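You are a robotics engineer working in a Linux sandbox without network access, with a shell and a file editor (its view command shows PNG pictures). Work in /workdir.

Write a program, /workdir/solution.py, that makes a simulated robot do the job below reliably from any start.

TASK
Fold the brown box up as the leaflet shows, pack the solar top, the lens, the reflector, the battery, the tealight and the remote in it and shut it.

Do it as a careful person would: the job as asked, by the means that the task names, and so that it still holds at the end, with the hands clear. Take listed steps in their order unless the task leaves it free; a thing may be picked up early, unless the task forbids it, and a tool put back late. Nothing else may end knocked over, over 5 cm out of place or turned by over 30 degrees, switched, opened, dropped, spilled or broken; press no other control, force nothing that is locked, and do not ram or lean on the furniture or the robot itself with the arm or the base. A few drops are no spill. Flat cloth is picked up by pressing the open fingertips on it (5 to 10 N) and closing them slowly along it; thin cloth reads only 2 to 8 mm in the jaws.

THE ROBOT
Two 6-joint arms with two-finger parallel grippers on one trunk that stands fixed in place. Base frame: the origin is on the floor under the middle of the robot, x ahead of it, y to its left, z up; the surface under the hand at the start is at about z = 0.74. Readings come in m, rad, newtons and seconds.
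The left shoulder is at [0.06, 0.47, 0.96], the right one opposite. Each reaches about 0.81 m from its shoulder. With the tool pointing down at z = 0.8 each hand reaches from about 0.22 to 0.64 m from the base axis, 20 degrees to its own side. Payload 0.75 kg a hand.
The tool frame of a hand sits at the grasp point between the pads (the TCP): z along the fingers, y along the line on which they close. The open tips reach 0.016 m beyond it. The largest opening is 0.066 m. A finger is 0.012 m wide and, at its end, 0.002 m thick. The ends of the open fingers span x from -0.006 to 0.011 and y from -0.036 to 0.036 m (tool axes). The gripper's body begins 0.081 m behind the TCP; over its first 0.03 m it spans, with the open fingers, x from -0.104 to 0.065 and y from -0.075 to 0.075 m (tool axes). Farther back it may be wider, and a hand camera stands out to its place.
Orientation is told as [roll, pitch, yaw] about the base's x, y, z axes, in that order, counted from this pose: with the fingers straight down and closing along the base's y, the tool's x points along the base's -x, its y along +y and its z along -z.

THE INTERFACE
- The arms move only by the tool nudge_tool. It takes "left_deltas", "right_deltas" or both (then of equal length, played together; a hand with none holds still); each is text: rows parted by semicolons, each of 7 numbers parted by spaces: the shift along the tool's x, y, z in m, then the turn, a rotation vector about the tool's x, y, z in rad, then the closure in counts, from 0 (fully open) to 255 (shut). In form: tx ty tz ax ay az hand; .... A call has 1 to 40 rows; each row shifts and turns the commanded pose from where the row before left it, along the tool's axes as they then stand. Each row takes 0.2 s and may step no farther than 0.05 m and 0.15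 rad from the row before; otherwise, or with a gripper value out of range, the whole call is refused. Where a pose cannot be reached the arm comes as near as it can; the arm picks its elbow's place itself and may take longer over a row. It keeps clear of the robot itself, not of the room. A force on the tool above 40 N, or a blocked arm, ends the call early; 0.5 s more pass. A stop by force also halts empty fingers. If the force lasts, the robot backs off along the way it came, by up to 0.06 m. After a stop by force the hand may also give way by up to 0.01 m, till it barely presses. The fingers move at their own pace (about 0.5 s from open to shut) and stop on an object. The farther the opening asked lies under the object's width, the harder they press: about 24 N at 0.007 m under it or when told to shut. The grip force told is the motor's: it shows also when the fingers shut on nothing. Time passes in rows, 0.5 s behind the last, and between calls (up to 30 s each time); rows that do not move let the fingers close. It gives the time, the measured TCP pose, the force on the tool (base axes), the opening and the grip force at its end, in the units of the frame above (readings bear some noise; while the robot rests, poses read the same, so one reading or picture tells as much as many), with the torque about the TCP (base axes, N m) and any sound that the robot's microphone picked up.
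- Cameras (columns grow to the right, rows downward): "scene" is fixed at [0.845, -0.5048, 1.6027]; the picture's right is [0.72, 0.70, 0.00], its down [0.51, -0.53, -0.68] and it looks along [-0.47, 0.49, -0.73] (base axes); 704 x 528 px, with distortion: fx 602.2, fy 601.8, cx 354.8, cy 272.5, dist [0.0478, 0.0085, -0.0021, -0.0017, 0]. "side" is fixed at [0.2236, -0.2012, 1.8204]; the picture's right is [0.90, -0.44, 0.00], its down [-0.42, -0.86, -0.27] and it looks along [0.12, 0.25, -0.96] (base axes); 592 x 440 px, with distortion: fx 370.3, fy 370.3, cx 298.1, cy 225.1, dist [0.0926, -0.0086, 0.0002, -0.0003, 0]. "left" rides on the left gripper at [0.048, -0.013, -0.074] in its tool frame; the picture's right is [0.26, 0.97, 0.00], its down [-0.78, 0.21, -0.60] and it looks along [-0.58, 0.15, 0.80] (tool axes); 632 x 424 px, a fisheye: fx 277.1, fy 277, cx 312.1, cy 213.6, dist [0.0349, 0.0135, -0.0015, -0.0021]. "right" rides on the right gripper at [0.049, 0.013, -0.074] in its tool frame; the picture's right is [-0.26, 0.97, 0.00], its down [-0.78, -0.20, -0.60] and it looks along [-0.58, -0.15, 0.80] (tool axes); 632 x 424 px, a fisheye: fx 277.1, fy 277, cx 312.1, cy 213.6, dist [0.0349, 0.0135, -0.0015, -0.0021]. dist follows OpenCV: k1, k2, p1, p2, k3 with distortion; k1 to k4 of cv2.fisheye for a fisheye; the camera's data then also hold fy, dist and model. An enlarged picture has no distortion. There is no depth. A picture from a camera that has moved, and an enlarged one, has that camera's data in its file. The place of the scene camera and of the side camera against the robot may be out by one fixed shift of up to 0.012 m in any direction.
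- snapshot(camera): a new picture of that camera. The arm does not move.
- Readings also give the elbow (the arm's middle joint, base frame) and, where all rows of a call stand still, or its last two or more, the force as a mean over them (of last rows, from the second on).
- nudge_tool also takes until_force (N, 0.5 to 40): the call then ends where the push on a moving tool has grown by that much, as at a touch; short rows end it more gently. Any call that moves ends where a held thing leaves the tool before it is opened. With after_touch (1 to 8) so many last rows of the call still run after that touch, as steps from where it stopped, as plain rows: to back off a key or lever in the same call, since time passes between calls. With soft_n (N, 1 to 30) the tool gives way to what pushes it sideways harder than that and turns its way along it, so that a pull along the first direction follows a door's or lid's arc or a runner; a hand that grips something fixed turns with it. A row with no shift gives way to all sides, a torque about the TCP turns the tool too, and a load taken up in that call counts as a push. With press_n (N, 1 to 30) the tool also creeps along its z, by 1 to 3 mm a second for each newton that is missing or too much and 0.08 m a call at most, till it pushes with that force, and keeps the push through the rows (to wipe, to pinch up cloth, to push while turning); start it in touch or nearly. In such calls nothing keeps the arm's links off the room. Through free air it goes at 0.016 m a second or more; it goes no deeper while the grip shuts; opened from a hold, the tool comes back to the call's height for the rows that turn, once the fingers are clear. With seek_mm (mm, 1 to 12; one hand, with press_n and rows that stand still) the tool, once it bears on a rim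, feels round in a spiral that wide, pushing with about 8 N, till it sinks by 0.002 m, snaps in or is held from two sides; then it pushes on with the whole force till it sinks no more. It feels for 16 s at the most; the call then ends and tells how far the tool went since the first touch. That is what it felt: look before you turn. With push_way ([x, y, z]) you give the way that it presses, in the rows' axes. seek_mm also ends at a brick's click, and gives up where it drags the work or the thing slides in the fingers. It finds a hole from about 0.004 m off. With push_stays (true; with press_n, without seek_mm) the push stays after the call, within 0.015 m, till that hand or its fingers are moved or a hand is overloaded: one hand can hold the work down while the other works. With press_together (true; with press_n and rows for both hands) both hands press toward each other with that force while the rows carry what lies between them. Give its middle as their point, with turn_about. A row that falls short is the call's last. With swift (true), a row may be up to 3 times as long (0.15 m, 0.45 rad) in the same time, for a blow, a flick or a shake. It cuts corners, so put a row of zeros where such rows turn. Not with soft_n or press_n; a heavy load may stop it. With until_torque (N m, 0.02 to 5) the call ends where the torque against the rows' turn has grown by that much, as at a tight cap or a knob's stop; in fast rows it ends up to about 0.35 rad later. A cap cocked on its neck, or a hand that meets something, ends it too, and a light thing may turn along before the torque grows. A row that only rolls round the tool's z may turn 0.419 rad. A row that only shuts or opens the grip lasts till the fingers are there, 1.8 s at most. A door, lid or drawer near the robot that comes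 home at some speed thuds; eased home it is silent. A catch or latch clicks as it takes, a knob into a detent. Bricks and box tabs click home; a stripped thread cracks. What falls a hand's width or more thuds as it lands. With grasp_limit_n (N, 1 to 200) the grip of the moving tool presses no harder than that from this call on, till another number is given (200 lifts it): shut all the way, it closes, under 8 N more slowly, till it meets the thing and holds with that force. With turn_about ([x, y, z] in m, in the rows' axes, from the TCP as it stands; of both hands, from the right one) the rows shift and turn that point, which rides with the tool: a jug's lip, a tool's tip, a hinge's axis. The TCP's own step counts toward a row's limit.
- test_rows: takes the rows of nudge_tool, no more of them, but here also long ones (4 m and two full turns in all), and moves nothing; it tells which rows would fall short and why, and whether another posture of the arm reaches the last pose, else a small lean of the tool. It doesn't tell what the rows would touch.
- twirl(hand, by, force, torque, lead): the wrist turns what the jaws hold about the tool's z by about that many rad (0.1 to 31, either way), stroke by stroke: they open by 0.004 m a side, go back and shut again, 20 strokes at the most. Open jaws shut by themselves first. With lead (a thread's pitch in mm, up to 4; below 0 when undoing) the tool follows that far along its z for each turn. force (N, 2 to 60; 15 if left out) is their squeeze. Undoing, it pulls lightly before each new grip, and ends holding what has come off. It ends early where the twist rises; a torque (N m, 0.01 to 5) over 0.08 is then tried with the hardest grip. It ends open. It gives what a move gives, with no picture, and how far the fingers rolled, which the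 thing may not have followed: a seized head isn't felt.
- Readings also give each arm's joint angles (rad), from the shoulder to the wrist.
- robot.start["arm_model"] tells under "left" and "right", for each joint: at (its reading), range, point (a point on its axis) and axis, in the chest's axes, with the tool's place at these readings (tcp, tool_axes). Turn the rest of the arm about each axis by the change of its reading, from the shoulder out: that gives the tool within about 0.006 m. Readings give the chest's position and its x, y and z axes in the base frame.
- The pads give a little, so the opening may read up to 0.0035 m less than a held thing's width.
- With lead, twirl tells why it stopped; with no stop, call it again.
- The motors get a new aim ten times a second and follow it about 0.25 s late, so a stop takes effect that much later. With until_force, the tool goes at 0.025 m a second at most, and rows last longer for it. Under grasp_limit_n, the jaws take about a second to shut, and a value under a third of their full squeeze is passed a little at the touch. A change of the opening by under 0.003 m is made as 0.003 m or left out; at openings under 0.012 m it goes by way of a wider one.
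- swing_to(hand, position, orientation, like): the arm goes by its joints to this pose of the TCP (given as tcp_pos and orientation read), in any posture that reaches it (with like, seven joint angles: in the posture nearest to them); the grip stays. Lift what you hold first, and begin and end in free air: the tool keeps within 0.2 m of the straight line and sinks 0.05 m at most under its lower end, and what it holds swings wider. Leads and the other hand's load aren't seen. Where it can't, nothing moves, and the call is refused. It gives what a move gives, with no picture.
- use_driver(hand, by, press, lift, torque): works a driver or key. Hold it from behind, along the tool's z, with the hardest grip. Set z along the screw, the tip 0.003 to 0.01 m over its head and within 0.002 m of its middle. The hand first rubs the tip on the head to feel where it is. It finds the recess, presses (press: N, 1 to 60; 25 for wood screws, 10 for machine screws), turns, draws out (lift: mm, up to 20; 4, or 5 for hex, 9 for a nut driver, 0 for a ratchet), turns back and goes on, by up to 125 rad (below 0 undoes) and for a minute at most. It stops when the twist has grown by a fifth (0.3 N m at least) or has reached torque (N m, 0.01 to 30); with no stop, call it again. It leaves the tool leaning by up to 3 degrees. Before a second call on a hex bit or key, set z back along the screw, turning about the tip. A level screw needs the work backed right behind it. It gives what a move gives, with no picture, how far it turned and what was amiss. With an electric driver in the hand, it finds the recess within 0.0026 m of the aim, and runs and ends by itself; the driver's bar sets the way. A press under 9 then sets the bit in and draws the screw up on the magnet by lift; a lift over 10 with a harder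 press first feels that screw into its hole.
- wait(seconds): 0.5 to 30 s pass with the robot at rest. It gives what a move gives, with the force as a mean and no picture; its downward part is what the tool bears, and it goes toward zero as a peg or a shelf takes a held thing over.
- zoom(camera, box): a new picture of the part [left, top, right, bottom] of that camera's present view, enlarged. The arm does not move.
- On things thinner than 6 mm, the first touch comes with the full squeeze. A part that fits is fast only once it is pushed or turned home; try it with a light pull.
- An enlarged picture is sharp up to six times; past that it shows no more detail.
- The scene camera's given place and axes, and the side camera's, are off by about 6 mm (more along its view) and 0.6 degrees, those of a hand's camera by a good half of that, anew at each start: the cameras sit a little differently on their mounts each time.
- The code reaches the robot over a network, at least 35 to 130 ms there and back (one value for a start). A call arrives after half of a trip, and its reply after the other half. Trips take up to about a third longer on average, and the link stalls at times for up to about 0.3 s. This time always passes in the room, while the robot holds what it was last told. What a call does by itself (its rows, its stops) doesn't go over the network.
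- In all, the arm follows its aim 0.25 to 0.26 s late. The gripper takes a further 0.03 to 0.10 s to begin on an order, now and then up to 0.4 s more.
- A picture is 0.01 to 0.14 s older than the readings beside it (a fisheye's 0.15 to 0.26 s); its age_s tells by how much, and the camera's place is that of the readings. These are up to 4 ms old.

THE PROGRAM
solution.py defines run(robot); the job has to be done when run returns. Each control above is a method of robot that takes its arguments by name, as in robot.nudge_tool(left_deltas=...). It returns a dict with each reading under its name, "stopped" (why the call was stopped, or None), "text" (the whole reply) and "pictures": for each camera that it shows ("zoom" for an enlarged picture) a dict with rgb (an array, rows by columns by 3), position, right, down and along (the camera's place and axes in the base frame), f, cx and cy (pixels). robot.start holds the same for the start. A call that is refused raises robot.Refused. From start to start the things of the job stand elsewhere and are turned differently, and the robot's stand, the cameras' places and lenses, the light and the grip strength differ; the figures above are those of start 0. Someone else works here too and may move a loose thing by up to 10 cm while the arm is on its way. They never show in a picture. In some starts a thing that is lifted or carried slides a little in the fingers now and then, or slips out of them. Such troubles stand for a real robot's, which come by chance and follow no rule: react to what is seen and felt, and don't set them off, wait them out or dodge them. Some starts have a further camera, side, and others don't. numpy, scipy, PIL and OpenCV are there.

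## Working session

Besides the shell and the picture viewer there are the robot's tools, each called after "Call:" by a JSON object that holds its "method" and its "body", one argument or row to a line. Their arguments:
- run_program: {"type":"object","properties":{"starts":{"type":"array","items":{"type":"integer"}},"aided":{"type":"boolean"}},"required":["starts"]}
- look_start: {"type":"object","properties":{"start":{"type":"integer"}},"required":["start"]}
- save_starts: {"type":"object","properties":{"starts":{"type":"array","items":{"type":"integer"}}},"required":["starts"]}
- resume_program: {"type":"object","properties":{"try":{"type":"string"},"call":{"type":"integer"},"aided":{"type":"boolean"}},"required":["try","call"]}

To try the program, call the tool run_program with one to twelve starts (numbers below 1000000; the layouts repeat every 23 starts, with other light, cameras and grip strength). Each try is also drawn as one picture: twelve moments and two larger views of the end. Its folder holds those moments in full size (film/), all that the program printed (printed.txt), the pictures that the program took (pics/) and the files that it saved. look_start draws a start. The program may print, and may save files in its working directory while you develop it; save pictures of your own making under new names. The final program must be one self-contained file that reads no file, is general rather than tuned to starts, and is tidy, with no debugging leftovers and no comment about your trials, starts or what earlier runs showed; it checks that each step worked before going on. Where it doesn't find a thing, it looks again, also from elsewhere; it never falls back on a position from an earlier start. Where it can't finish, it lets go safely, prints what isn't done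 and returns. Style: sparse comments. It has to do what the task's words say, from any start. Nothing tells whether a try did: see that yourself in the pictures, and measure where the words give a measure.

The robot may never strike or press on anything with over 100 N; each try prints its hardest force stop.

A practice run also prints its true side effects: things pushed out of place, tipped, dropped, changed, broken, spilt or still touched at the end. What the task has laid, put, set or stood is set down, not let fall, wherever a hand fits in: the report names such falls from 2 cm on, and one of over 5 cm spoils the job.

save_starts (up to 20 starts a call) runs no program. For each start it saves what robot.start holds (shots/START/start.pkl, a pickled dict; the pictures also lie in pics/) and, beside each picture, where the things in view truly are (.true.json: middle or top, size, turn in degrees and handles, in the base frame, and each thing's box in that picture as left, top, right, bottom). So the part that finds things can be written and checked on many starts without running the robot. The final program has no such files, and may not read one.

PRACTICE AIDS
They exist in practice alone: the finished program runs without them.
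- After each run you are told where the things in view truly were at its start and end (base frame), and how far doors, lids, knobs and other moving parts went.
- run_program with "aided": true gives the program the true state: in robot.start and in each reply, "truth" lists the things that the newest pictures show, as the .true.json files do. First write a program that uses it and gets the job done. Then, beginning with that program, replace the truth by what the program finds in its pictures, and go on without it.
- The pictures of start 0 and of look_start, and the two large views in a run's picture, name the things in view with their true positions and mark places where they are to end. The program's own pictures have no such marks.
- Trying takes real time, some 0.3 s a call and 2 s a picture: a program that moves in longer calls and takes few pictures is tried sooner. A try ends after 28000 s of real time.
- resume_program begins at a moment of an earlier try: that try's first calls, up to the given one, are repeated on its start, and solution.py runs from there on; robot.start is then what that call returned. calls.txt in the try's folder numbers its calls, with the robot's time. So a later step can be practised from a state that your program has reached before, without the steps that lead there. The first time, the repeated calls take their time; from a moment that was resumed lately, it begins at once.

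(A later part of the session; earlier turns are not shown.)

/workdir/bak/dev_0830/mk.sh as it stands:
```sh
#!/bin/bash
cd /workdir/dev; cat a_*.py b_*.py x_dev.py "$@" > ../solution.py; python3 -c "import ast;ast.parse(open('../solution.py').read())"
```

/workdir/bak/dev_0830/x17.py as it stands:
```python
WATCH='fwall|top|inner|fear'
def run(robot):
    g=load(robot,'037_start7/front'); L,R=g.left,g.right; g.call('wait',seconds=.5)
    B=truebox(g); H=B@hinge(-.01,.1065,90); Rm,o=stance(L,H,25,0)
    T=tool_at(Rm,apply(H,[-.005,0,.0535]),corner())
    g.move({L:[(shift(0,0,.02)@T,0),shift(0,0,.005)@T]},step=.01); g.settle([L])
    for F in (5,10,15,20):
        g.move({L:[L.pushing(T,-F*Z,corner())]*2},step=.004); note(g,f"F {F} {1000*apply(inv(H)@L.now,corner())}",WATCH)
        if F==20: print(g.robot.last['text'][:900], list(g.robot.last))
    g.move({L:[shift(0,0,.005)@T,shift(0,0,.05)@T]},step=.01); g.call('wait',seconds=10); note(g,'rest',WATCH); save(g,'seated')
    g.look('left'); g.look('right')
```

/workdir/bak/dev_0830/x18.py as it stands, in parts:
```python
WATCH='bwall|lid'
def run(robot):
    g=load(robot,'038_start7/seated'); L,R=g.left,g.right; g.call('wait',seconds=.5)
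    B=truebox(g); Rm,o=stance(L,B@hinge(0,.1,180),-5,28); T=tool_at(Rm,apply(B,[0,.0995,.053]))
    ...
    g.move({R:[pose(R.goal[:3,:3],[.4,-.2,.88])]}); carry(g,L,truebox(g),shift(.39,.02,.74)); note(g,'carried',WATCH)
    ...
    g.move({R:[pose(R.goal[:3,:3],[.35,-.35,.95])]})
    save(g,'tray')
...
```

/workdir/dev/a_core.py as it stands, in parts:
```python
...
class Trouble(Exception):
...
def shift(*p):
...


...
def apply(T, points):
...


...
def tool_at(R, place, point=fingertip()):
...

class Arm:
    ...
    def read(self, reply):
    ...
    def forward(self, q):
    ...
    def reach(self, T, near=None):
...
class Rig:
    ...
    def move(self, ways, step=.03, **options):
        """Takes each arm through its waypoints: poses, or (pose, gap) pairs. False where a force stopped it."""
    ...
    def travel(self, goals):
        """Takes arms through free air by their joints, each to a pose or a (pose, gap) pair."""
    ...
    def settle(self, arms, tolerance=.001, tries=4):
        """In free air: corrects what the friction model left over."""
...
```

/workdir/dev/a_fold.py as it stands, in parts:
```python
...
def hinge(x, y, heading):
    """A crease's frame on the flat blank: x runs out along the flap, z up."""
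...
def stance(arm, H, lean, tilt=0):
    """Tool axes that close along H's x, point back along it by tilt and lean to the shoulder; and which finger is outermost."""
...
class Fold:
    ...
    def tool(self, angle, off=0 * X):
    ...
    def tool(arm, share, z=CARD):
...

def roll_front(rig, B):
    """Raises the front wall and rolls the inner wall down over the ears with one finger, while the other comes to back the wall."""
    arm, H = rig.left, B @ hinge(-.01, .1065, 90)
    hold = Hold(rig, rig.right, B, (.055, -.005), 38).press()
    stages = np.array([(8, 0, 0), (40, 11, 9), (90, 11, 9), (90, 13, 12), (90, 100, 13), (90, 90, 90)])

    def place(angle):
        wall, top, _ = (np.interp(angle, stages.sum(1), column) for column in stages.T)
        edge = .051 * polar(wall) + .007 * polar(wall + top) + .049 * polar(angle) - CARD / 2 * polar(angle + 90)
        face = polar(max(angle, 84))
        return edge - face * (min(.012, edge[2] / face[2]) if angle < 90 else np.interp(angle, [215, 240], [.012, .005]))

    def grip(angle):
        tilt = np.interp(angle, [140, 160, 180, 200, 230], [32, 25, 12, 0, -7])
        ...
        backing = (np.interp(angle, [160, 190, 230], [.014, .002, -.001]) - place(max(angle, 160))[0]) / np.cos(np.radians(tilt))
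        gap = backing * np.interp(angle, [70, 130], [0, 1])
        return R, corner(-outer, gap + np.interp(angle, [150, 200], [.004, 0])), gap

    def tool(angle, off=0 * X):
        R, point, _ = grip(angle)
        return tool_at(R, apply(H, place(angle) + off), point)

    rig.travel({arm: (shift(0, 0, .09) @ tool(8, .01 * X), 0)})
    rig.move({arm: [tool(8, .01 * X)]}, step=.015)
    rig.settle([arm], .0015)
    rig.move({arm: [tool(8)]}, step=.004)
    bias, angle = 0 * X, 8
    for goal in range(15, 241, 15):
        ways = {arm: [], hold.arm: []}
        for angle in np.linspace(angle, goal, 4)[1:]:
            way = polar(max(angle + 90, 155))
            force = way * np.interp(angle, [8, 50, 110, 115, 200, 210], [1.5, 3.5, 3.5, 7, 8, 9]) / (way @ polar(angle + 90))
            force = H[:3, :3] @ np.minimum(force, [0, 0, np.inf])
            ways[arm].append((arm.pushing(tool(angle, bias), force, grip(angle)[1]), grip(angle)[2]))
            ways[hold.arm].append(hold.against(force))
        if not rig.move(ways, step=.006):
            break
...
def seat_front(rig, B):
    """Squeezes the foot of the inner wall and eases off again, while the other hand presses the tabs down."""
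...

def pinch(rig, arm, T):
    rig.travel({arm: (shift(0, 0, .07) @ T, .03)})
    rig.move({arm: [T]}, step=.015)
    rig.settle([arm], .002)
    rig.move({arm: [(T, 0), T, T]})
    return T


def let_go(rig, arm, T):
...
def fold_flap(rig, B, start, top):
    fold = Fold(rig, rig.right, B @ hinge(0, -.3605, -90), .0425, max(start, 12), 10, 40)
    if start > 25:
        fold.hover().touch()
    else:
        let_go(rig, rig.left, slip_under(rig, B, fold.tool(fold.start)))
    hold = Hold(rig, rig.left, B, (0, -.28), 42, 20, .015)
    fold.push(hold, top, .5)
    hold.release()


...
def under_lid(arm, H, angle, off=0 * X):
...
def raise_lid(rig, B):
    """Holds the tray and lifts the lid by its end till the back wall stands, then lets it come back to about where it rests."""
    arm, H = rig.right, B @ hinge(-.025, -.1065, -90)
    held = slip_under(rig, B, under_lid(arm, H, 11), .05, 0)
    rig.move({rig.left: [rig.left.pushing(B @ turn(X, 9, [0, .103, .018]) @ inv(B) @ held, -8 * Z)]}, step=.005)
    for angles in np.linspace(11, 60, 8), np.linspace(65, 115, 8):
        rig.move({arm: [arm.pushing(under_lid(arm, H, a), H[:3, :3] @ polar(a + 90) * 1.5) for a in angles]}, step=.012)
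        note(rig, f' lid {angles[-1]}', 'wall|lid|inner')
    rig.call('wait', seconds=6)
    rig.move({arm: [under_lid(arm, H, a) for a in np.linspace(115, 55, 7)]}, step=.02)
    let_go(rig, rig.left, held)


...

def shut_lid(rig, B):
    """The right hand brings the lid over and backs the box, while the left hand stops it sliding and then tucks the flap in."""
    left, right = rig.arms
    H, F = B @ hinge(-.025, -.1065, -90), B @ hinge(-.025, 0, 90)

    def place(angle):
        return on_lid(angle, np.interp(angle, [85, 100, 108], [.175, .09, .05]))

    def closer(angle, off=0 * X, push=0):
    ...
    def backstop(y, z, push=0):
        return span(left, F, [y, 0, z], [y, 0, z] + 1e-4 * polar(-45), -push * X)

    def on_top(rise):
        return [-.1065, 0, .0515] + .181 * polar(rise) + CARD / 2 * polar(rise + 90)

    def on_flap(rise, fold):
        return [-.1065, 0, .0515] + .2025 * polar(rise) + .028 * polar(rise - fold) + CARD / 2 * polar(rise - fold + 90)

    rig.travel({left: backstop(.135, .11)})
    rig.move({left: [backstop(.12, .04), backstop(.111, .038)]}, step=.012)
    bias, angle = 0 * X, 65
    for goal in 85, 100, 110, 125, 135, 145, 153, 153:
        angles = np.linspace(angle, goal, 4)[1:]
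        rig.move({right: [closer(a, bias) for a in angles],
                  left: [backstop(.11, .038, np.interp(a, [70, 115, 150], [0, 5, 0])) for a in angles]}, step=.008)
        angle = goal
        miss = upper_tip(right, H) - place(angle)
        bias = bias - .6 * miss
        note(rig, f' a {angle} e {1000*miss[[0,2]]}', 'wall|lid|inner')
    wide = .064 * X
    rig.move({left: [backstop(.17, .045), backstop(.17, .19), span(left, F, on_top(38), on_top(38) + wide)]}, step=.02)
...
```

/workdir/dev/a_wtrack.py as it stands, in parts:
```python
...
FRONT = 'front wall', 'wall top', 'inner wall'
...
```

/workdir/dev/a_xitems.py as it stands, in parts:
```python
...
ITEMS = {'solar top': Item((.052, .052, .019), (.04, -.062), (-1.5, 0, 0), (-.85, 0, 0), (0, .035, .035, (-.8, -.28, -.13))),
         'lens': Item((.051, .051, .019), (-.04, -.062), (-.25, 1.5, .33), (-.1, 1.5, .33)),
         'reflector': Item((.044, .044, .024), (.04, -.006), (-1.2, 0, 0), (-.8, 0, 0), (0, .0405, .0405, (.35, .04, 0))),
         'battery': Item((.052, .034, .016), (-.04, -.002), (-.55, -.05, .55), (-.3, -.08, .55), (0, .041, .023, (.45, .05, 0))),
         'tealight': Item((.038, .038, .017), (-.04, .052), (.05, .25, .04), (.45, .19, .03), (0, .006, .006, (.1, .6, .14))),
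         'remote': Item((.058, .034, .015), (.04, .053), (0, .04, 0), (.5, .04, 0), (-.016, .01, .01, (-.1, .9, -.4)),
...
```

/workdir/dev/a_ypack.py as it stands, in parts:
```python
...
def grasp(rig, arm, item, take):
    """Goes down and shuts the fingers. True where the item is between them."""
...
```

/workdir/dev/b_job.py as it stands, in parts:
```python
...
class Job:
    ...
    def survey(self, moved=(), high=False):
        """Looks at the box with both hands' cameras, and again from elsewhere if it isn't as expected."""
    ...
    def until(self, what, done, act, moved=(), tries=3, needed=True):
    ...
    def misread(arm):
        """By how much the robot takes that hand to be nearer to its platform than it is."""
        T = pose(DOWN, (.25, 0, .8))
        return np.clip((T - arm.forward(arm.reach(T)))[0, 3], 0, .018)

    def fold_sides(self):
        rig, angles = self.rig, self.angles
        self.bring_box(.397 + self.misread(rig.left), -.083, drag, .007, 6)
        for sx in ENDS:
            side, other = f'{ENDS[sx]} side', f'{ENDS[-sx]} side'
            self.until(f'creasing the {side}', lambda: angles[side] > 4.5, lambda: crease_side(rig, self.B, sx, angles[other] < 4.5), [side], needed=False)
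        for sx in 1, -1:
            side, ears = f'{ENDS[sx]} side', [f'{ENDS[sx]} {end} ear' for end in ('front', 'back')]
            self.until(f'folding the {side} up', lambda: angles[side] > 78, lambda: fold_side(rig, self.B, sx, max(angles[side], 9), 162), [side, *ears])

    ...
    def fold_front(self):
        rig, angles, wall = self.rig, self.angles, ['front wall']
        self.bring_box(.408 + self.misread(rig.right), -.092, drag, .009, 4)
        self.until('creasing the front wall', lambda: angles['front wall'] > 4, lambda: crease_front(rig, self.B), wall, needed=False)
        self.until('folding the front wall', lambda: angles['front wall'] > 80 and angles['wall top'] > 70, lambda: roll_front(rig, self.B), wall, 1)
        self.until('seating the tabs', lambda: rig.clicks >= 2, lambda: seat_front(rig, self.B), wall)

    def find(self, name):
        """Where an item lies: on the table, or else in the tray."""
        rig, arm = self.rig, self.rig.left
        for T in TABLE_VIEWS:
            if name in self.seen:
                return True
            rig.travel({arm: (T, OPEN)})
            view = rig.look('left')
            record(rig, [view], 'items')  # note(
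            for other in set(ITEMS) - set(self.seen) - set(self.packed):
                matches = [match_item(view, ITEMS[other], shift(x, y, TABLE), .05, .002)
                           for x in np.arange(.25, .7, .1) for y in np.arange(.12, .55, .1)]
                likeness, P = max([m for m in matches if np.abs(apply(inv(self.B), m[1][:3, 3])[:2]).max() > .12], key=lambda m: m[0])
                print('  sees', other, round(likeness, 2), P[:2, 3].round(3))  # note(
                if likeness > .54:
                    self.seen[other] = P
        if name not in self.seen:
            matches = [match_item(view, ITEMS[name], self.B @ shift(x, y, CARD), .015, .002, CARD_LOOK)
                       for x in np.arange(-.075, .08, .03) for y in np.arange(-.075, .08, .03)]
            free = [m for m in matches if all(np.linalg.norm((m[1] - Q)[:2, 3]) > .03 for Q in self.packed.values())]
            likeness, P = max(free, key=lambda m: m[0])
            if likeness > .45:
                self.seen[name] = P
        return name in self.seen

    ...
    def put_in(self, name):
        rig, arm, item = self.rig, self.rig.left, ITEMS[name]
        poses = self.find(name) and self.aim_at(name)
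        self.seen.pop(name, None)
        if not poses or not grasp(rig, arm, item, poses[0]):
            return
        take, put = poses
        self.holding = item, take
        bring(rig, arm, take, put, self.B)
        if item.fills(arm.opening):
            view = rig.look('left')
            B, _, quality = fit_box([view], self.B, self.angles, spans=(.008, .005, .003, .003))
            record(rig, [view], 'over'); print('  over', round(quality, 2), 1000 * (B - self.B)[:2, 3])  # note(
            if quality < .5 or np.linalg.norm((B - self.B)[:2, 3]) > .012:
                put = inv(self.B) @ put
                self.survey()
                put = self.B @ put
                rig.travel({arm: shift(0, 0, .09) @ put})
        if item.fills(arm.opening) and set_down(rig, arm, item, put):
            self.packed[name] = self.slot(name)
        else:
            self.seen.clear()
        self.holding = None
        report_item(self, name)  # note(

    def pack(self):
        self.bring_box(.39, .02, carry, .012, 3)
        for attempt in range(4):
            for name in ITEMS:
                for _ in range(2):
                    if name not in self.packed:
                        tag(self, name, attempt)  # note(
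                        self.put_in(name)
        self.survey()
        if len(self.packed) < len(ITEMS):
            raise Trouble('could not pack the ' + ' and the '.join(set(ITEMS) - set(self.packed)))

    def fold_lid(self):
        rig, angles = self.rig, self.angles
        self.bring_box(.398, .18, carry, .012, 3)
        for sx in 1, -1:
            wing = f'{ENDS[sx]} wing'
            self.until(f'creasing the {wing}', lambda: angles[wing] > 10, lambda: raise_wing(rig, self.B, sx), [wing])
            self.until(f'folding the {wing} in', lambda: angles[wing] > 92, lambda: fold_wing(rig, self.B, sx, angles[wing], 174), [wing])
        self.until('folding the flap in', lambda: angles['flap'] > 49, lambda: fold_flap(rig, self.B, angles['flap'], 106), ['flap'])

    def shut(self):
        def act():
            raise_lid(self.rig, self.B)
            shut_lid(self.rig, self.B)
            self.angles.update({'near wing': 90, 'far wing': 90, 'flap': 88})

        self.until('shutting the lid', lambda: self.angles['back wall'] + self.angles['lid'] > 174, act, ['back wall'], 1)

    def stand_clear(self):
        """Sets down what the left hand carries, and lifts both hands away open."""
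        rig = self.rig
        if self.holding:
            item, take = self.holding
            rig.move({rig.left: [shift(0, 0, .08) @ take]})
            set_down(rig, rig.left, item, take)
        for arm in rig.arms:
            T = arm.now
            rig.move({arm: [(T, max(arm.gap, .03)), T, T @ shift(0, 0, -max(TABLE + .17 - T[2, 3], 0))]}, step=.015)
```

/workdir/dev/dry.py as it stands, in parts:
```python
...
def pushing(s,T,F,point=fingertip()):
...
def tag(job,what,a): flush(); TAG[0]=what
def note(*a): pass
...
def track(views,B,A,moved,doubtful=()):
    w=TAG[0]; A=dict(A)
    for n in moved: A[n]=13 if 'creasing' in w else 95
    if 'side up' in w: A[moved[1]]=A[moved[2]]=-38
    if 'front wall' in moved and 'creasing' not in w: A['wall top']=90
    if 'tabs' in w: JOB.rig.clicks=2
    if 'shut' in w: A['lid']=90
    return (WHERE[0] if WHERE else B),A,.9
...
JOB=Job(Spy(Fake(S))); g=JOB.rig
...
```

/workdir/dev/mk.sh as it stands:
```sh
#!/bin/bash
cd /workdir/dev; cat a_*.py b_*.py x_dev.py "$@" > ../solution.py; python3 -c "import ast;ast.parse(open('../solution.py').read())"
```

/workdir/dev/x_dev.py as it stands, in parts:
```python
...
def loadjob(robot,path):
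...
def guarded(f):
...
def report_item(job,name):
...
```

```bash
cd /workdir && for s in 24 26 28 32 40; do echo "== $s"; cat runs/061_start$s/out.txt | cut -c1-200 | tail -32; done | head -150; ls runs | tail -8; df -h . | tail -1
```

```text
== 24
 q91 [-2 1 -0.5] @0.403,-0.031,-18
moving the box  q96 [-1 2 -0.0] @0.401,-0.085,-0
moving the box 1 q84 [-2 2 -0.1] @0.391,-0.081,-0
creasing the near side JUMP brown box 95 [0.367, -0.088, 0.805] [0.39, -0.089, 0.745] 0.122
 q89 [-2 3 -0.3] Nside=8/8 @0.390,-0.088,-1
creasing the far side JUMP brown box 122 [0.413, -0.091, 0.803] [0.393, -0.091, 0.757] 0.112
 q95 [-1 2 -0.4] Nside=12/13 Fside=13/0 @0.393,-0.087,-1
folding the far side up  q91 [-1 2 -0.4] Fside=90/0 Ffear=-37/0 Fbear=-37/0 @0.391,-0.088,-1
folding the near side up  q92 [-2 0 -0.5] Nside=84/84 Nfear=-31/-32 Nbear=-31/-32 @0.393,-0.093,-0
folding the front ears in  q93 [-1 1 -0.4] Nfear=90/92 Fside=82/0 Ffear=89/0 @0.394,-0.092,-0
folding the back ears in  q93 [-1 2 -0.4] Nbear=90/-32 Fbear=88/0 @0.394,-0.091,-0
creasing the front wall JUMP brown box 303 [0.395, -0.093, 0.742] [0.395, -0.067, 0.814] 0.124
JUMP brown box 305 [0.395, -0.066, 0.814] [0.395, -0.091, 0.761] 0.125
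 q95 [-1 1 -0.5] fwall=8/8 Nside=91/90 @0.395,-0.092,-1
folding the front wall  q96 [-0 2 -0.6] fwall=90/90 walltop=88/70 innerwall=92/109 Fside=91/0 @0.396,-0.092,-1
seating the tabs  q89 [-1 2 -0.1] fwall=52/52 walltop=60/54 innerwall=36/65 @0.395,-0.078,-0
seating the tabs 1 q89 [-0 2 -0.4] @0.399,-0.079,1
seating the tabs 2JUMP brown box 422 [0.412, -0.08, 0.742] [0.404, -0.06, 0.742] 0.141
 q88 [-1 1 0.2] Ffear=84/89 @0.403,-0.059,3
== 26
 q97 [3 0 -0.3] @0.406,-0.064,3
moving the box  q91 [3 1 -0.5] @0.397,-0.083,-1
creasing the near side JUMP brown box 90 [0.368, -0.088, 0.806] [0.392, -0.089, 0.745] 0.116
 q87 [2 1 -0.2] Nside=9/9 @0.394,-0.089,-2
creasing the far side JUMP brown box 115 [0.414, -0.091, 0.804] [0.393, -0.09, 0.756] 0.122
 q94 [2 0 -0.1] Nside=11/14 Fside=12/0 @0.397,-0.088,-2
folding the far side up  q90 [2 0 -0.1] Fside=92/0 Ffear=-40/0 Fbear=-41/0 @0.396,-0.089,-2
folding the near side up  q93 [2 -1 -0.1] Nside=87/87 Nfear=-31/-33 Nbear=-32/-33 @0.399,-0.092,-1
folding the front ears in  q94 [2 -0 -0.0] Nside=83/83 Nfear=90/91 Fside=85/0 Ffear=91/0 @0.399,-0.091,-1
folding the back ears in  q94 [2 0 -0.1] Nbear=88/-33 Fbear=89/0 @0.399,-0.091,-1
creasing the front wall JUMP brown box 297 [0.397, -0.091, 0.741] [0.398, -0.066, 0.811] 0.127
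JUMP brown box 299 [0.398, -0.065, 0.811] [0.397, -0.089, 0.76] 0.126
 q94 [3 -0 -0.1] fwall=7/7 Nside=90/90 @0.400,-0.091,-1
folding the front wall  q97 [4 1 -0.2] fwall=90/90 walltop=88/77 innerwall=92/102 @0.402,-0.092,-1
seating the tabs  q95 [3 -0 -0.5] walltop=88/89 innerwall=92/90 @0.401,-0.092,-2
moving the box  q95 [4 -0 -0.3] @0.390,0.021,-0
solar top (-0 1 13) lens (-0 -0 14) reflector (-1 -3 15) battery (-0 2 11) tealight (1 1 16) remote (1 0 11)  q96 [4 -0 -0.3] @0.390,0.021,-0
moving the box  q95 [4 -0 -0.4] @0.399,0.181,-0
creasing the far wing  q95 [4 -0 -0.1] Fwing=26/0 @0.397,0.189,-0
folding the far wing in  q96 [3 -0 -0.3] Fwing=99/0 @0.397,0.188,-0
creasing the near wing  q94 [3 -0 0.1] Nwing=25/27 @0.401,0.195,-1
folding the near wing in  q86 [4 -1 0.3] Nwing=98/95 @0.402,0.195,-1
folding the flap in  q86 [4 -0 0.4] @0.403,0.203,-1
folding the flap in 1 q87 [4 0 -0.3] flap=52/54 @0.405,0.206,-0
shutting the lid  q91 [3 -1 0.4] bwall=89/0 lid=90/92 flap=88/88 @0.405,0.205,-1
== 28
 q86 [2 4 0.4] @0.391,-0.113,-13
moving the box  q85 [2 5 0.1] @0.386,-0.076,-3
moving the box 1 q89 [3 3 0.8] @0.394,-0.086,-1
creasing the near side JUMP brown box 95 [0.365, -0.093, 0.805] [0.388, -0.094, 0.745] 0.133
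 q90 [3 4 0.0] Nside=8/9 @0.391,-0.091,-3
creasing the far side  q86 [2 4 0.0] @0.390,-0.092,-3
creasing the far side 1 q87 [3 4 0.1] @0.390,-0.092,-3
creasing the far side 2 q89 [3 4 0.1] @0.389,-0.092,-3
folding the far side up  q84 [3 4 0.3] Fside=103/0 Fbear=14/0 @0.393,-0.098,-3
folding the near side up  q82 [4 3 0.2] @0.394,-0.099,-3
folding the near side up 1 q85 [3 3 0.3] Fbear=2/0 @0.394,-0.098,-3
folding the near side up 2 q83 [4 4 0.2] Nside=1/9 @0.394,-0.098,-3
== 32
 q93 [7 2 0.3] @0.416,-0.054,-19
moving the box  q90 [6 -0 0.2] @0.398,-0.081,-1
creasing the near side JUMP brown box 85 [0.368, -0.084, 0.805] [0.391, -0.085, 0.746] 0.128
 q90 [6 0 0.3] Nside=8/9 @0.398,-0.088,-2
creasing the far side JUMP brown box 108 [0.412, -0.088, 0.803] [0.393, -0.088, 0.756] 0.119
 q94 [6 0 0.2] Nside=12/14 Fside=13/0 @0.401,-0.086,-2
folding the far side up  q94 [6 -1 0.2] Fside=92/0 Ffear=-41/0 Fbear=-42/0 @0.399,-0.088,-2
folding the near side up  q93 [6 -2 -0.3] Nside=91/91 Nfear=-33/-35 Nbear=-34/-35 @0.402,-0.091,-1
folding the front ears in  q94 [7 -1 -0.2] Nside=85/85 Nfear=92/94 Fside=83/0 Ffear=89/0 @0.403,-0.090,-1
folding the back ears in  q95 [6 -1 -0.2] Nbear=88/-35 Fbear=90/0 @0.403,-0.090,-1
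creasing the front wall JUMP brown box 290 [0.397, -0.089, 0.741] [0.397, -0.064, 0.811] 0.124
JUMP brown box 292 [0.397, -0.063, 0.811] [0.396, -0.087, 0.76] 0.126
 q93 [7 -1 0.5] fwall=8/7 Nside=91/90 @0.404,-0.090,-1
folding the front wall  q96 [7 -1 -0.4] fwall=90/90 walltop=88/78 innerwall=92/101 Fside=91/0 @0.405,-0.092,-1
seating the tabs  q96 [8 -0 0.1] walltop=88/90 innerwall=92/89 @0.408,-0.091,-2
moving the box  q95 [8 -2 0.1] @0.392,0.021,0
solar top (1 4 13) lens (-1 -2 14) reflector (3 -1 15) battery (4 2 11) tealight (4 2 16) remote (2 1 11)  q97 [8 -1 0.1] @0.392,0.022,0
moving the box  q94 [7 -2 0.4] @0.397,0.180,0
creasing the far wing  q94 [7 -1 -0.2] Fwing=28/0 @0.398,0.185,1
folding the far wing in  q94 [7 -1 -0.3] Fwing=98/0 @0.398,0.185,1
creasing the near wing  q94 [6 -1 -0.5] Nwing=21/23 @0.407,0.189,0
folding the near wing in  q88 [7 -1 -0.2] Nwing=97/94 @0.408,0.190,1
folding the flap in  q87 [7 -1 0.5] flap=58/58 @0.409,0.190,1
shutting the lid  q84 [7 1 0.1] fwall=96/90 bwall=89/0 lid=90/92 flap=88/87 Ffear=86/90 @0.410,0.193,0
== 40
 q96 [-5 2 0.2] @0.385,-0.060,26
moving the box  q97 [-6 1 -0.0] @0.404,-0.093,7
moving the box 1 q97 [-6 1 0.6] @0.399,-0.085,4
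moving the box 2 q97 [-5 1 -0.1] @0.398,-0.084,3
creasing the near side JUMP brown box 115 [0.379, -0.092, 0.804] [0.399, -0.091, 0.758] 0.126
 q97 [-5 1 0.6] Nside=14/14 @0.397,-0.092,2
creasing the far side JUMP brown box 140 [0.424, -0.092, 0.805] [0.403, -0.093, 0.757] 0.112
 q96 [-6 1 -0.3] Nside=18/19 Fside=15/0 @0.398,-0.091,2
folding the far side up  q97 [-6 1 -0.4] Fside=88/0 Ffear=-16/-0 Fbear=-16/0 @0.395,-0.094,2
folding the near side up  q97 [-6 -0 -0.0] Nside=87/87 Nfear=-14/-15 Nbear=-14/-15 @0.396,-0.095,2
folding the front ears in  q92 [-6 -1 0.1] Nside=79/78 Nfear=88/90 Fside=79/0 Ffear=89/-0 @0.396,-0.095,2
folding the back ears in  q94 [-6 -0 0.0] Nbear=87/-15 Fbear=86/0 @0.397,-0.095,2
creasing the front wall JUMP brown box 323 [0.402, -0.095, 0.741] [0.402, -0.07, 0.811] 0.125
JUMP brown box 325 [0.402, -0.07, 0.811] [0.402, -0.093, 0.761] 0.127
 q95 [-6 -1 -0.0] fwall=7/7 Nside=89/88 @0.397,-0.096,2
folding the front wall  q97 [-6 -0 0.1] fwall=89/90 walltop=88/76 innerwall=92/103 Fside=90/0 @0.400,-0.098,2
seating the tabs  q95 [-6 0 0.0] Ffear=86/90 @0.400,-0.097,2
seating the tabs 1 q95 [-6 -0 -0.1] @0.400,-0.098,2
seating the tabs 2 q96 [-5 -0 0.6] @0.401,-0.099,2
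059_start8
060_start8
061_start24
061_start26
061_start28
061_start32
061_start40
062_start28
/dev/vda        252G  2.8G   79G   4% /
```

```bash
cd /workdir/dev && grep -n -A14 "def seat" x18.py x17.py x16.py 2>/dev/null | head -50; grep -ln "0995" *.py; sed -n '/## seating/,$p' ../runs/061_start24/verbose.txt | head -40 | cut -c1-220
```

```text
a_fold.py
x18.py
x42.py
## seating the tabs 0 call 357
seating the tabs  pinched 8.1 fwall=90.0 walltop=69.1 innerwall=110.9 [0.396, -0.094] 179.0
TEXT 368 nudge_tool right hand out of reach, approached as far as the arm can: row 2 (row 2: the arm would meet the robot's body; short by 0.003 m and 0.0 rad)
 pressed [-86.4  99.   59.2] fwall=90.0 walltop=69.2 innerwall=110.8 [0.396, -0.094] 179.0
 gap 8.4 fwall=90.0 walltop=69.3 innerwall=110.7 [0.396, -0.094] 179.0
 gap 8.1 fwall=90.0 walltop=69.3 innerwall=110.8 [0.396, -0.094] 179.0
 gap 12.5 fwall=89.5 walltop=70.4 innerwall=104.3 [0.396, -0.093] 179.0
 gap 13.6 fwall=89.5 walltop=70.3 innerwall=104.3 [0.396, -0.092] 179.0
 q89 [-1 2 -0.1] fwall=52/52 walltop=60/54 innerwall=36/65 @0.395,-0.078,-0
## seating the tabs 1 call 379
seating the tabs 1TEXT 382 nudge_tool stops so far: 1, the hardest at 40 N
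TEXT 382 nudge_tool stopped in row 2 (left hand): the force on the tool passed its limit at 40 N (the readings are from after the stop); the commanded pose is now the measured one
stopped: stopped in row 2 (left hand): the force on the tool passed its limit at 40 N (the readings are from after the stop); the commanded pose is now the measured one
stopped: stopped in row 1 (left hand): the force on the tool passed its limit at 40 N (the readings are from after the stop); the commanded pose is now the measured one
resync right [ 0. -0. -0. -0.  0. -0.]
 pinched 20.9 fwall=55.1 walltop=51.8 innerwall=68.9 [0.406, -0.094] 179.0
TEXT 390 nudge_tool right hand out of reach, approached as far as the arm can: row 9 (row 9: the arm would meet the robot's body; short by 0.008 m and 0.0 rad)
TEXT 393 nudge_tool right hand out of reach, approached as far as the arm can: row 1 (row 1: the arm would meet the robot's body; short by 0.003 m and 0.0 rad)
 pressed [-84.4  98.2  59.4] fwall=55.1 walltop=51.8 innerwall=68.9 [0.406, -0.094] 179.0
 gap 3.3 fwall=54.2 walltop=52.3 innerwall=68.8 [0.406, -0.089] 179.0
 gap 6.2 fwall=54.4 walltop=52.2 innerwall=68.9 [0.406, -0.089] 179.0
 gap 8.8 fwall=54.5 walltop=52.1 innerwall=68.9 [0.406, -0.089] 179.0
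 gap 11.4 fwall=54.8 walltop=52.0 innerwall=69.0 [0.406, -0.089] 179.0
resync left [-0. -0.  0. -0. -0. -0.]
resync right [ 0. -0. -0.  0.  0.  0.]
 q89 [-0 2 -0.4] @0.399,-0.079,1
## seating the tabs 2 call 405
seating the tabs 2stopped: stopped in row 5 (left hand): the force on the tool passed its limit at 40 N (the readings are from after the stop); the commanded pose is now the measured one
resync right [ 0.  0.  0. -0. -0.  0.]
 pinched 0.0 fwall=56.7 walltop=46.9 innerwall=74.4 [0.41, -0.081] -179.0
TEXT 416 nudge_tool right hand out of reach, approached as far as the arm can: row 8 (row 8: the arm would meet the robot's body; short by 0.003 m and 0.0 rad)
 pressed [-85.9  97.2  51.8] fwall=57.7 walltop=46.7 innerwall=74.4 [0.41, -0.081] -180.0
 gap 5.5 fwall=57.9 walltop=45.9 innerwall=75.2 [0.411, -0.081] -179.0
 gap 8.4 fwall=58.2 walltop=44.7 innerwall=76.4 [0.411, -0.081] -179.0
 gap 10.3 fwall=58.1 walltop=44.7 innerwall=76.4 [0.411, -0.08] -179.0
 gap 13.4 fwall=58.0 walltop=44.7 innerwall=76.4 [0.412, -0.08] -179.0
JUMP brown box 422 [0.412, -0.08, 0.742] [0.404, -0.06, 0.742] 0.141
resync left [-0. -0.  0. -0.  0. -0.]
 q88 [-1 1 0.2] Ffear=84/89 @0.403,-0.059,3
Traceback (most recent call last):
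```

```bash
cd /workdir/dev && grep -n -B3 -A8 "0995" x18.py; cat x42.py; ls ../runs/061_start24/*.pkl | tr '\n' ' '
```

```text
1-WATCH='bwall|lid'
2-def run(robot):
3-    g=load(robot,'038_start7/seated'); L,R=g.left,g.right; g.call('wait',seconds=.5)
4:    B=truebox(g); Rm,o=stance(L,B@hinge(0,.1,180),-5,28); T=tool_at(Rm,apply(B,[0,.0995,.053]))
5-    g.move({L:[(shift(0,0,.04)@T,0),shift(0,0,.006)@T]}); g.settle([L],.002); g.move({L:[L.pushing(T,-15*Z)]*2},step=.004); g.move({L:[shift(0,0,.005)@T,shift(0,0,.06)@T]},step=.01); note(g,'seat','fwall|top|inner')
6-    g.move({R:[pose(R.goal[:3,:3],[.4,-.2,.88])]}); carry(g,L,truebox(g),shift(.39,.02,.74)); note(g,'carried',WATCH)
7-    B=truebox(g); hold=Hold(g,R,B,(0,-.14),35,20).press(); tip_up(g,L,B,-1,45); hold.release(); note(g,'tip',WATCH)
8-    g.move({R:[pose(R.goal[:3,:3],[.35,-.35,.95])]})
9-    save(g,'tray')
10-    g.look('scene')
11-    for n in ITEMS: pack(g,L,n,trueitem(g,n),truebox(g))
12-    carry(g,L,truebox(g),shift(.385,.165,.74)); note(g,'carried',WATCH); save(g,'packed')
def run(robot):
    g=Rig(robot); P=builtins.print; B=shift(.395,-.09,TABLE)
    def probe(arm,T,way,name):
        rows=[to_vector(inv(arm.reading)@T)]+[np.r_[T[:3,:3].T@way*.002,0,0,0]]*39
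        r=robot.test_rows(**{arm.name+'_deltas':';'.join(' '.join(f'{v:.6f}' for v in row)+' 0' for row in rows)})
        m=re.search(r'rows? (\d+)',r['text'])
        if name=='first': P(r['text'][:600])
        if not m: P(name,'free'); return
        S=shift(way*.002*(int(m[1])-2))@T; Q=apply(S,hand_points(OPEN))
        P(name,m[1],'body' in r['text'],'tcp',1000*S[:3,3],'rail',1000*Q[-8:][Q[-8:,0].argsort()[:2]].ravel())
    H=B@hinge(.1015,-.015,180)
    for tilt,lean in (8,32),(0,32):
        R,side=stance(g.left,H,lean,tilt)
        T=tool_at(R,apply(H,[.22,0,.1]),corner(side,OPEN)); g.travel({g.left:T,g.right:pose(DOWN,[.35,-.45,1])})
        for z in -.04,0,.02,.04,.06:
            probe(g.left,tool_at(R,apply(H,[.23,0,z]),corner(side,OPEN)),-X,'first' if z==0 and tilt else f'L {tilt} {z}')
    g.travel({g.left:pose(DOWN,[.35,.4,1])})
    for heading in 205,235:
        T=tool_at(stance(g.right,B@hinge(0,.1,heading),3,43)[0],apply(B,[-.07,.0995,.054])); g.travel({g.right:shift(0,0,.05)@T})
        for z in -.03,0,.03:
            probe(g.right,shift(0,0,z)@T,-X,f'R {heading} {z}')
../runs/061_start24/c103.pkl ../runs/061_start24/c130.pkl ../runs/061_start24/c170.pkl ../runs/061_start24/c210.pkl ../runs/061_start24/c253.pkl ../runs/061_start24/c295.pkl ../runs/061_start24/c312.pkl ../runs/061_start24/c357.pkl ../runs/061_start24/c379.pkl ../runs/061_start24/c405.pkl ../runs/061_start24/c56.pkl ../runs/061_start24/c67.pkl ../runs/061_start24/c77.pkl ../runs/061_start24/log.pkl 
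```

```bash
cd /workdir/runs && for s in 26 32; do sed -n '/## creasing the far wing/,$p' 061_start$s/verbose.txt | grep -E "##|tilted|lowered| w 22| a 14| a 24|q[0-9]" | cut -c1-190; done
```

```text
## creasing the far wing 0 call 494
creasing the far wing  tilted fwall=89.5 walltop=87.1 innerwall=93.4 [0.395, 0.185] 179.0 tilt 12
 lowered fwall=90.3 walltop=86.8 innerwall=93.8 [0.396, 0.182] 180.0
 w 22 e [1.9 2.8 5.7] Flidwing=29.8 [0.392, 0.189] -179.0
 q95 [4 -0 -0.1] Fwing=26/0 @0.397,0.189,-0
## folding the far wing in 0 call 526
 a 147.55866773281716 e 0.9 1.9 b -1.8 -5.0 Fside=90.5 Flidwing=145.7 [0.394, 0.188] 180.0
 q96 [3 -0 -0.3] Fwing=99/0 @0.397,0.188,-0
## creasing the near wing 0 call 565
creasing the near wing  tilted fwall=89.5 walltop=85.1 innerwall=95.4 [0.392, 0.193] 179.0 tilt 12
 lowered fwall=90.3 walltop=85.0 innerwall=95.6 lid=2.0 [0.394, 0.191] 180.0
 w 22 e [4.8 2.6 3.4] Nlidwing=34.0 Flidwing=100.3 [0.398, 0.195] 179.0
 q94 [3 -0 0.1] Nwing=25/27 @0.401,0.195,-1
## folding the near wing in 0 call 593
 a 147.36034865070977 e 0.5 0.3 b -2.6 -0.6 Nside=89.9 Nlidwing=142.3 Flidwing=100.3 [0.398, 0.196] 179.0
 q86 [4 -1 0.3] Nwing=98/95 @0.402,0.195,-1
## folding the flap in 0 call 630
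folding the flap in  tilted fwall=89.6 walltop=83.7 innerwall=96.8 [0.396, 0.201] 179.0 tilt 11
 lowered fwall=90.3 walltop=83.7 innerwall=96.8 [0.399, 0.199] 180.0
 a 14 e -8.6 10.3 b 5.2 -6.2 Nside=89.9 Nlidwing=94.7 Flidwing=100.3 [0.399, 0.204] 179.0
 a 24 e -2.4 3.6 b 5.4 -9.2 Nside=89.9 Nlidwing=94.7 Flidwing=100.3 [0.399, 0.204] 179.0
 q86 [4 -0 0.4] @0.403,0.203,-1
## folding the flap in 1 call 667
folding the flap in 1 tilted fwall=89.6 walltop=82.5 innerwall=98.0 [0.4, 0.207] 179.0 tilt 12
 lowered fwall=90.0 walltop=82.7 innerwall=97.8 lid=1.2 [0.401, 0.204] 180.0
 a 14 e -2.1 1.7 b 1.3 -1.0 Nside=89.8 Nlidwing=94.7 lidflap=15.2 Flidwing=100.2 [0.4, 0.207] 180.0
 a 24 e -0.8 1.7 b 1.6 -2.2 Nside=89.8 Nlidwing=94.7 lidflap=23.3 Flidwing=100.2 [0.4, 0.207] 180.0
 q87 [4 0 -0.3] flap=52/54 @0.405,0.206,-0
## shutting the lid 0 call 701
shutting the lid  tilted fwall=89.6 walltop=82.3 innerwall=98.2 lidflap=53.7 [0.399, 0.211] 179.0 tilt 12
 lowered fwall=90.2 walltop=82.3 innerwall=98.2 lid=5.9 Nlidwing=94.6 lidflap=54.0 [0.401, 0.208] -180.0
 a 145 e [-1.3 -3.8] fwall=89.5 walltop=82.5 innerwall=96.6 bwall=90.5 lid=57.5 [0.4, 0.208] 179.0
 q91 [3 -1 0.4] bwall=89/0 lid=90/92 flap=88/88 @0.405,0.205,-1
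## creasing the far wing 0 call 510
creasing the far wing  tilted fwall=89.5 walltop=87.3 innerwall=93.3 [0.39, 0.185] -180.0 tilt 12
 lowered fwall=90.2 walltop=87.3 innerwall=93.3 lid=2.6 [0.393, 0.183] -179.0
 w 22 e [2.1 0.3 2.3] Flidwing=31.0 [0.39, 0.186] -178.0
 q94 [7 -1 -0.2] Fwing=28/0 @0.398,0.185,1
## folding the far wing in 0 call 540
 a 149.91532924603288 e 0.1 4.8 b -3.8 -8.4 Nside=90.0 Flidwing=153.9 [0.391, 0.186] -179.0
 q94 [7 -1 -0.3] Fwing=98/0 @0.398,0.185,1
## creasing the near wing 0 call 580
creasing the near wing  tilted fwall=89.5 walltop=85.0 innerwall=95.5 [0.392, 0.188] -179.0 tilt 12
 lowered fwall=90.1 walltop=84.9 innerwall=95.7 lid=2.4 [0.394, 0.185] -179.0
 w 22 e [2.2 2.8 2.9] Flidwing=98.5 Nlidwing=29.7 [0.399, 0.189] -179.0
 q94 [6 -1 -0.5] Nwing=21/23 @0.407,0.189,0
## folding the near wing in 0 call 609
 a 143.33790896954955 e -0.2 0.7 b -1.2 1.0 Nside=90.0 Flidwing=98.4 Nlidwing=138.5 [0.4, 0.191] -179.0
 q88 [7 -1 -0.2] Nwing=97/94 @0.408,0.190,1
## folding the flap in 0 call 646
folding the flap in  tilted fwall=89.6 walltop=83.0 innerwall=97.4 [0.402, 0.193] -179.0 tilt 13
 lowered fwall=90.1 walltop=83.2 innerwall=97.3 lid=1.6 [0.403, 0.19] -179.0
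 a 14 e -3.3 4.2 b 2.0 -2.5 Nside=89.9 lidflap=23.0 Flidwing=98.4 Nlidwing=93.6 [0.402, 0.191] -179.0
 a 24 e -3.1 2.4 b 3.3 -4.3 Nside=89.9 lidflap=30.4 Flidwing=98.4 Nlidwing=93.6 [0.402, 0.191] -179.0
 q87 [7 -1 0.5] flap=58/58 @0.409,0.190,1
## shutting the lid 0 call 683
shutting the lid  tilted fwall=89.6 walltop=82.4 innerwall=98.0 lidflap=57.4 [0.404, 0.195] -178.0 tilt 13
 lowered fwall=90.0 walltop=82.8 innerwall=97.8 lid=6.3 lidflap=57.9 Nlidwing=93.6 [0.404, 0.192] -178.0
 a 145 e [-0.3 -5. ] fwall=89.5 walltop=83.3 innerwall=95.9 bwall=90.5 lid=60.2 [0.403, 0.189] -179.0
 q84 [7 1 0.1] fwall=96/90 bwall=89/0 lid=90/92 flap=88/87 Ffear=86/90 @0.410,0.193,0
```

```bash
cd /workdir/dev && cp -r /workdir/dev /workdir/bak/dev_1000 && python3 - <<'E'
import re
s=open('a_fold.py').read()
s=s.replace('''def roll_front(rig, B):''','''def roll_front(rig, B, shape):''')
s=s.replace('''    stages = np.array([(8, 0, 0), (40, 11, 9), (90, 11, 9), (90, 13, 12), (90, 100, 13), (90, 90, 90)])
''','''    sprung = sum(shape) > 120
    first = (90, 77, 13) if sprung else (max(shape[0], 8), *shape[1:])
    later = (40, 11, 9), (90, 11, 9), (90, 13, 12), (90, 100, 13), (90, 90, 90)
    start, run_up = sum(first), .035 * X if sprung else .01 * X
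    stages = np.array([first, *(stage for stage in later if sum(stage) > start + 15)])
''')
s=s.replace('''    rig.travel({arm: (shift(0, 0, .09) @ tool(8, .01 * X), 0)})
    rig.move({arm: [tool(8, .01 * X)]}, step=.015)
    rig.settle([arm], .0015)
    rig.move({arm: [tool(8)]}, step=.004)
    bias, angle = 0 * X, 8
    for goal in range(15, 241, 15):
''','''    rig.travel({arm: (shift(0, 0, .09) @ tool(start, run_up), grip(start)[2])})
    rig.move({arm: [tool(start, run_up)]}, step=.015)
    rig.settle([arm], .0015)
    rig.move({arm: [tool(start)]}, step=.004)
    bias, angle = 0 * X, start
    for goal in range(int(start) // 15 * 15 + 15, 241, 15):
''')
s=s.replace('''def pinch(rig, arm, T):''','''def press_front(rig, B):
    """Presses the tabs right home again: every pinch on the wall eases them a little."""
    arm = rig.left
    T = tool_at(stance(arm, B @ hinge(0, .1, 180), 0, 28)[0], apply(B, [0, .0995, .053]))
    rig.travel({arm: (shift(0, 0, .07) @ T, 0)})
    rig.move({arm: [shift(0, 0, .006) @ T]}, step=.015)
    rig.settle([arm], .0015)
    rig.move({arm: [arm.pushing(T, -15 * Z)] * 3}, step=.004)
    rig.move({arm: [shift(0, 0, .005) @ T]}, step=.008)
    rig.move({arm: [shift(0, 0, .07) @ T]})
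    note(rig, ' re-pressed', 'fwall|top|inner')


def pinch(rig, arm, T):''')
s=s.replace("B @ hinge(0, -.3605, -90), .0425","B @ hinge(0, -.3565, -90), .0425")
s=s.replace('''    rig.move({arm: [under_lid(arm, H, a) for a in np.linspace(115, 55, 7)]}, step=.02)
    let_go(rig, rig.left, held)
''','''    rig.move({arm: [under_lid(arm, H, a) for a in np.linspace(115, 35, 9)] + [under_lid(arm, H, 35, .06 * X)]}, step=.02)
    rig.move({arm: [under_lid(arm, H, 35, .06 * X + .08 * Z)]})
    let_go(rig, rig.left, held)
''')
s=s.replace("def shut_lid(rig, B):","def shut_lid(rig, B, start):")
s=s.replace('''    rig.travel({left: backstop(.135, .11)})
    rig.move({left: [backstop(.12, .04), backstop(.111, .038)]}, step=.012)
    bias, angle = 0 * X, 65
    for goal in 85, 100, 110, 125, 135, 145, 153, 153:
''','''    rig.travel({left: backstop(.135, .11), right: closer(start, .09 * X + .05 * Z)})
    rig.move({left: [backstop(.12, .04), backstop(.111, .038)], right: [closer(start, .03 * X), closer(start)]}, step=.012)
    bias, angle = 0 * X, start
    for goal in 65, 85, 100, 110, 125, 135, 145, 153, 153:
''')
open('a_fold.py','w').write(s)

s=open('b_job.py').read()
s=s.replace(".397 + self.misread(rig.left)",".396 + self.misread(rig.left)").replace(".408 + self.misread(rig.right)",".405 + self.misread(rig.right)")
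s=s.replace('''"""By how much the robot takes that hand to be nearer to its platform than it is."""''','''"""The room to add where the robot takes that hand to be nearer to its platform than it is."""''')
s=s.replace("return np.clip((T - arm.forward(arm.reach(T)))[0, 3], 0, .018)","return .7 * np.clip((T - arm.forward(arm.reach(T)))[0, 3], 0, .018)")
a=s.index("        self.until('folding the front wall'"); b=s.index("    def find(self, name)")
s=s[:a]+'''
        def locked():
            return angles['front wall'] > 80 and angles['wall top'] > 70

        def act():
            seat_front(rig, self.B) if locked() else roll_front(rig, self.B, [angles[crease] for crease in FRONT])

        self.until('folding the front wall', lambda: locked() and rig.clicks >= 2, act, wall, 6, needed=False)
        if not locked():
            raise Trouble('the front wall does not stay folded')

'''+s[b:]
a=s.index("        for attempt in range(4):\n            for name in ITEMS"); b=s.index("    def fold_lid")
s=s[:a]+'''        for name in ITEMS:
            for attempt in range(5):
                tag(self, name, attempt)  # note(
                if self.put_in(name):
                    break
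            else:
                raise Trouble(f'could not pack the {name}')
        self.survey()

'''+s[b:]
s=s.replace('''        if not poses or not grasp(rig, arm, item, poses[0]):
            return
''','''        if not poses or not grasp(rig, arm, item, poses[0]):
            return False
''').replace('''        report_item(self, name)  # note(
''','''        report_item(self, name)  # note(
        return name in self.packed
''')
s=s.replace("angles['flap'], 106)","angles['flap'], 103)")
a=s.index("    def shut(self)"); b=s.index("    def stand_clear")
s=s[:a]+'''    def shut(self):
        rig, angles = self.rig, self.angles

        def lid():
            return angles['back wall'] + angles['lid']

        def act():
            shut_lid(rig, self.B, min(lid() - 5, 60))
            angles.update({'near wing': 90, 'far wing': 90, 'flap': 88})

        self.until('raising the lid', lambda: lid() > 30, lambda: raise_lid(rig, self.B), ['back wall'])
        press_front(rig, self.B)
        self.until('shutting the lid', lambda: lid() > 174, act, ['back wall'], 2)

'''+s[b:]
open('b_job.py','w').write(s)
s=open('dry.py').read()
s=s.replace("if 'tabs' in w: JOB.rig.clicks=2","if 'folding the front wall' in w and JOB.angles['wall top']>70: JOB.rig.clicks=2\n    if 'raising' in w: A['back wall']=35; A['lid']=15").replace("if 'shut' in w: A['lid']=90","if 'shut' in w: A['lid']=A['back wall']=90")
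open('dry.py','w').write(s)
E
cat off.py | head -20; python3 dry.py 14 2>&1 | tail -30; grep -E "lid (60|115)|a 85" ../runs/061_start26/verbose.txt ../runs/061_start32/verbose.txt | cut -c1-200
```

```text
import glob
src=''.join(open(f).read() for f in sorted(glob.glob('/workdir/dev/[ab]_*.py')))+open('/workdir/dev/x_dev.py').read()
exec(src)
np.set_printoptions(precision=3)
def start(s): return pickle.load(open(f'/workdir/shots/{s}/start.pkl','rb'))
class Fake:
    def __init__(s,n): s.start=start(n); s.Refused=Exception
def dist(arm,T): return np.linalg.norm(T[:3,3]-HAND*T[:3,2]-arm.shoulder)
  creasing the near side l.keep=0.018 r.leaflet=0.027
  creasing the far side l.keep=0.010
  folding the near side up l.keep=0.011
  folding the front wall hands=0.025
  folding the front wall r.keep=0.011
  creasing the far wing l.joint=0.078 r.travelz=0.066
  creasing the near wing r.keep=0.030 r.travelz=0.068
  folding the near wing in r.keep=0.023
  folding the flap in l.joint=0.108
475 calls
../runs/061_start26/verbose.txt: lid 60.0 fwall=90.5 walltop=83.3 innerwall=97.2 lid=13.6 Nlidwing=94.6 lidflap=53.5 [0.401, 0.208] -180.0
../runs/061_start26/verbose.txt: lid 115.0 fwall=90.5 walltop=83.3 innerwall=97.2 lid=24.2 Nlidwing=94.6 lidflap=53.5 [0.401, 0.208] -180.0
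../runs/061_start26/verbose.txt: a 85 e [-1.   0.1] fwall=89.5 walltop=82.6 innerwall=96.5 lid=14.1 Nlidwing=94.6 lidflap=53.4 [0.401, 0.207] 180.0
../runs/061_start32/verbose.txt: a 85.23491258990498 e -0.5 0.7 b 8.2 1.6 Nside=13.4 Fside=84.3 [0.394, -0.087] 178.0
../runs/061_start32/verbose.txt: lid 60.0 fwall=90.5 walltop=84.1 innerwall=96.4 lid=13.8 lidflap=57.4 Nlidwing=93.6 [0.404, 0.192] -178.0
../runs/061_start32/verbose.txt: lid 115.0 fwall=90.5 walltop=84.1 innerwall=96.4 lid=24.7 lidflap=57.3 Nlidwing=93.6 [0.405, 0.192] -178.0
../runs/061_start32/verbose.txt: a 85 e [-0.1  0.2] fwall=89.5 walltop=83.3 innerwall=95.8 lid=14.3 lidflap=57.3 Nlidwing=93.6 [0.405, 0.19] -178.0
```

```bash
cd /workdir/dev && cat > x43.py <<'E'
def run(robot):
    def f():
        if robot.start['clock']<CLOCK:
            job=loadjob(robot,'061_start24/c379'); rig=job.rig
            for a in rig.arms: a.astray=False
            job.bring_box=lambda *a: None
            job.fold_front()
        else:
            job=loadjob(robot,'061_start26/c630'); rig=job.rig
            for a in rig.arms: a.astray=False
            job.bring_box=lambda *a: None
            job.fold_lid(); job.shut(); job.stand_clear()
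    guarded(f)
E
grep -E "^ *(379) " ../runs/061_start24/calls.txt | cut -c1-80; grep -E "^ *(630) " ../runs/061_start26/calls.txt | cut -c1-80; head -3 ../runs/061_start24/calls.txt | cut -c1-100
```

```text
379 830.9 s snapshot
630 1362.3 s snapshot
1 12.6 s nudge_tool
2 14.6 s nudge_tool
3 21.6 s nudge_tool
```

```bash
cd /workdir/dev && sed -i 's/CLOCK/1100/' x43.py && ./mk.sh x43.py
```

```text
(no output)
```

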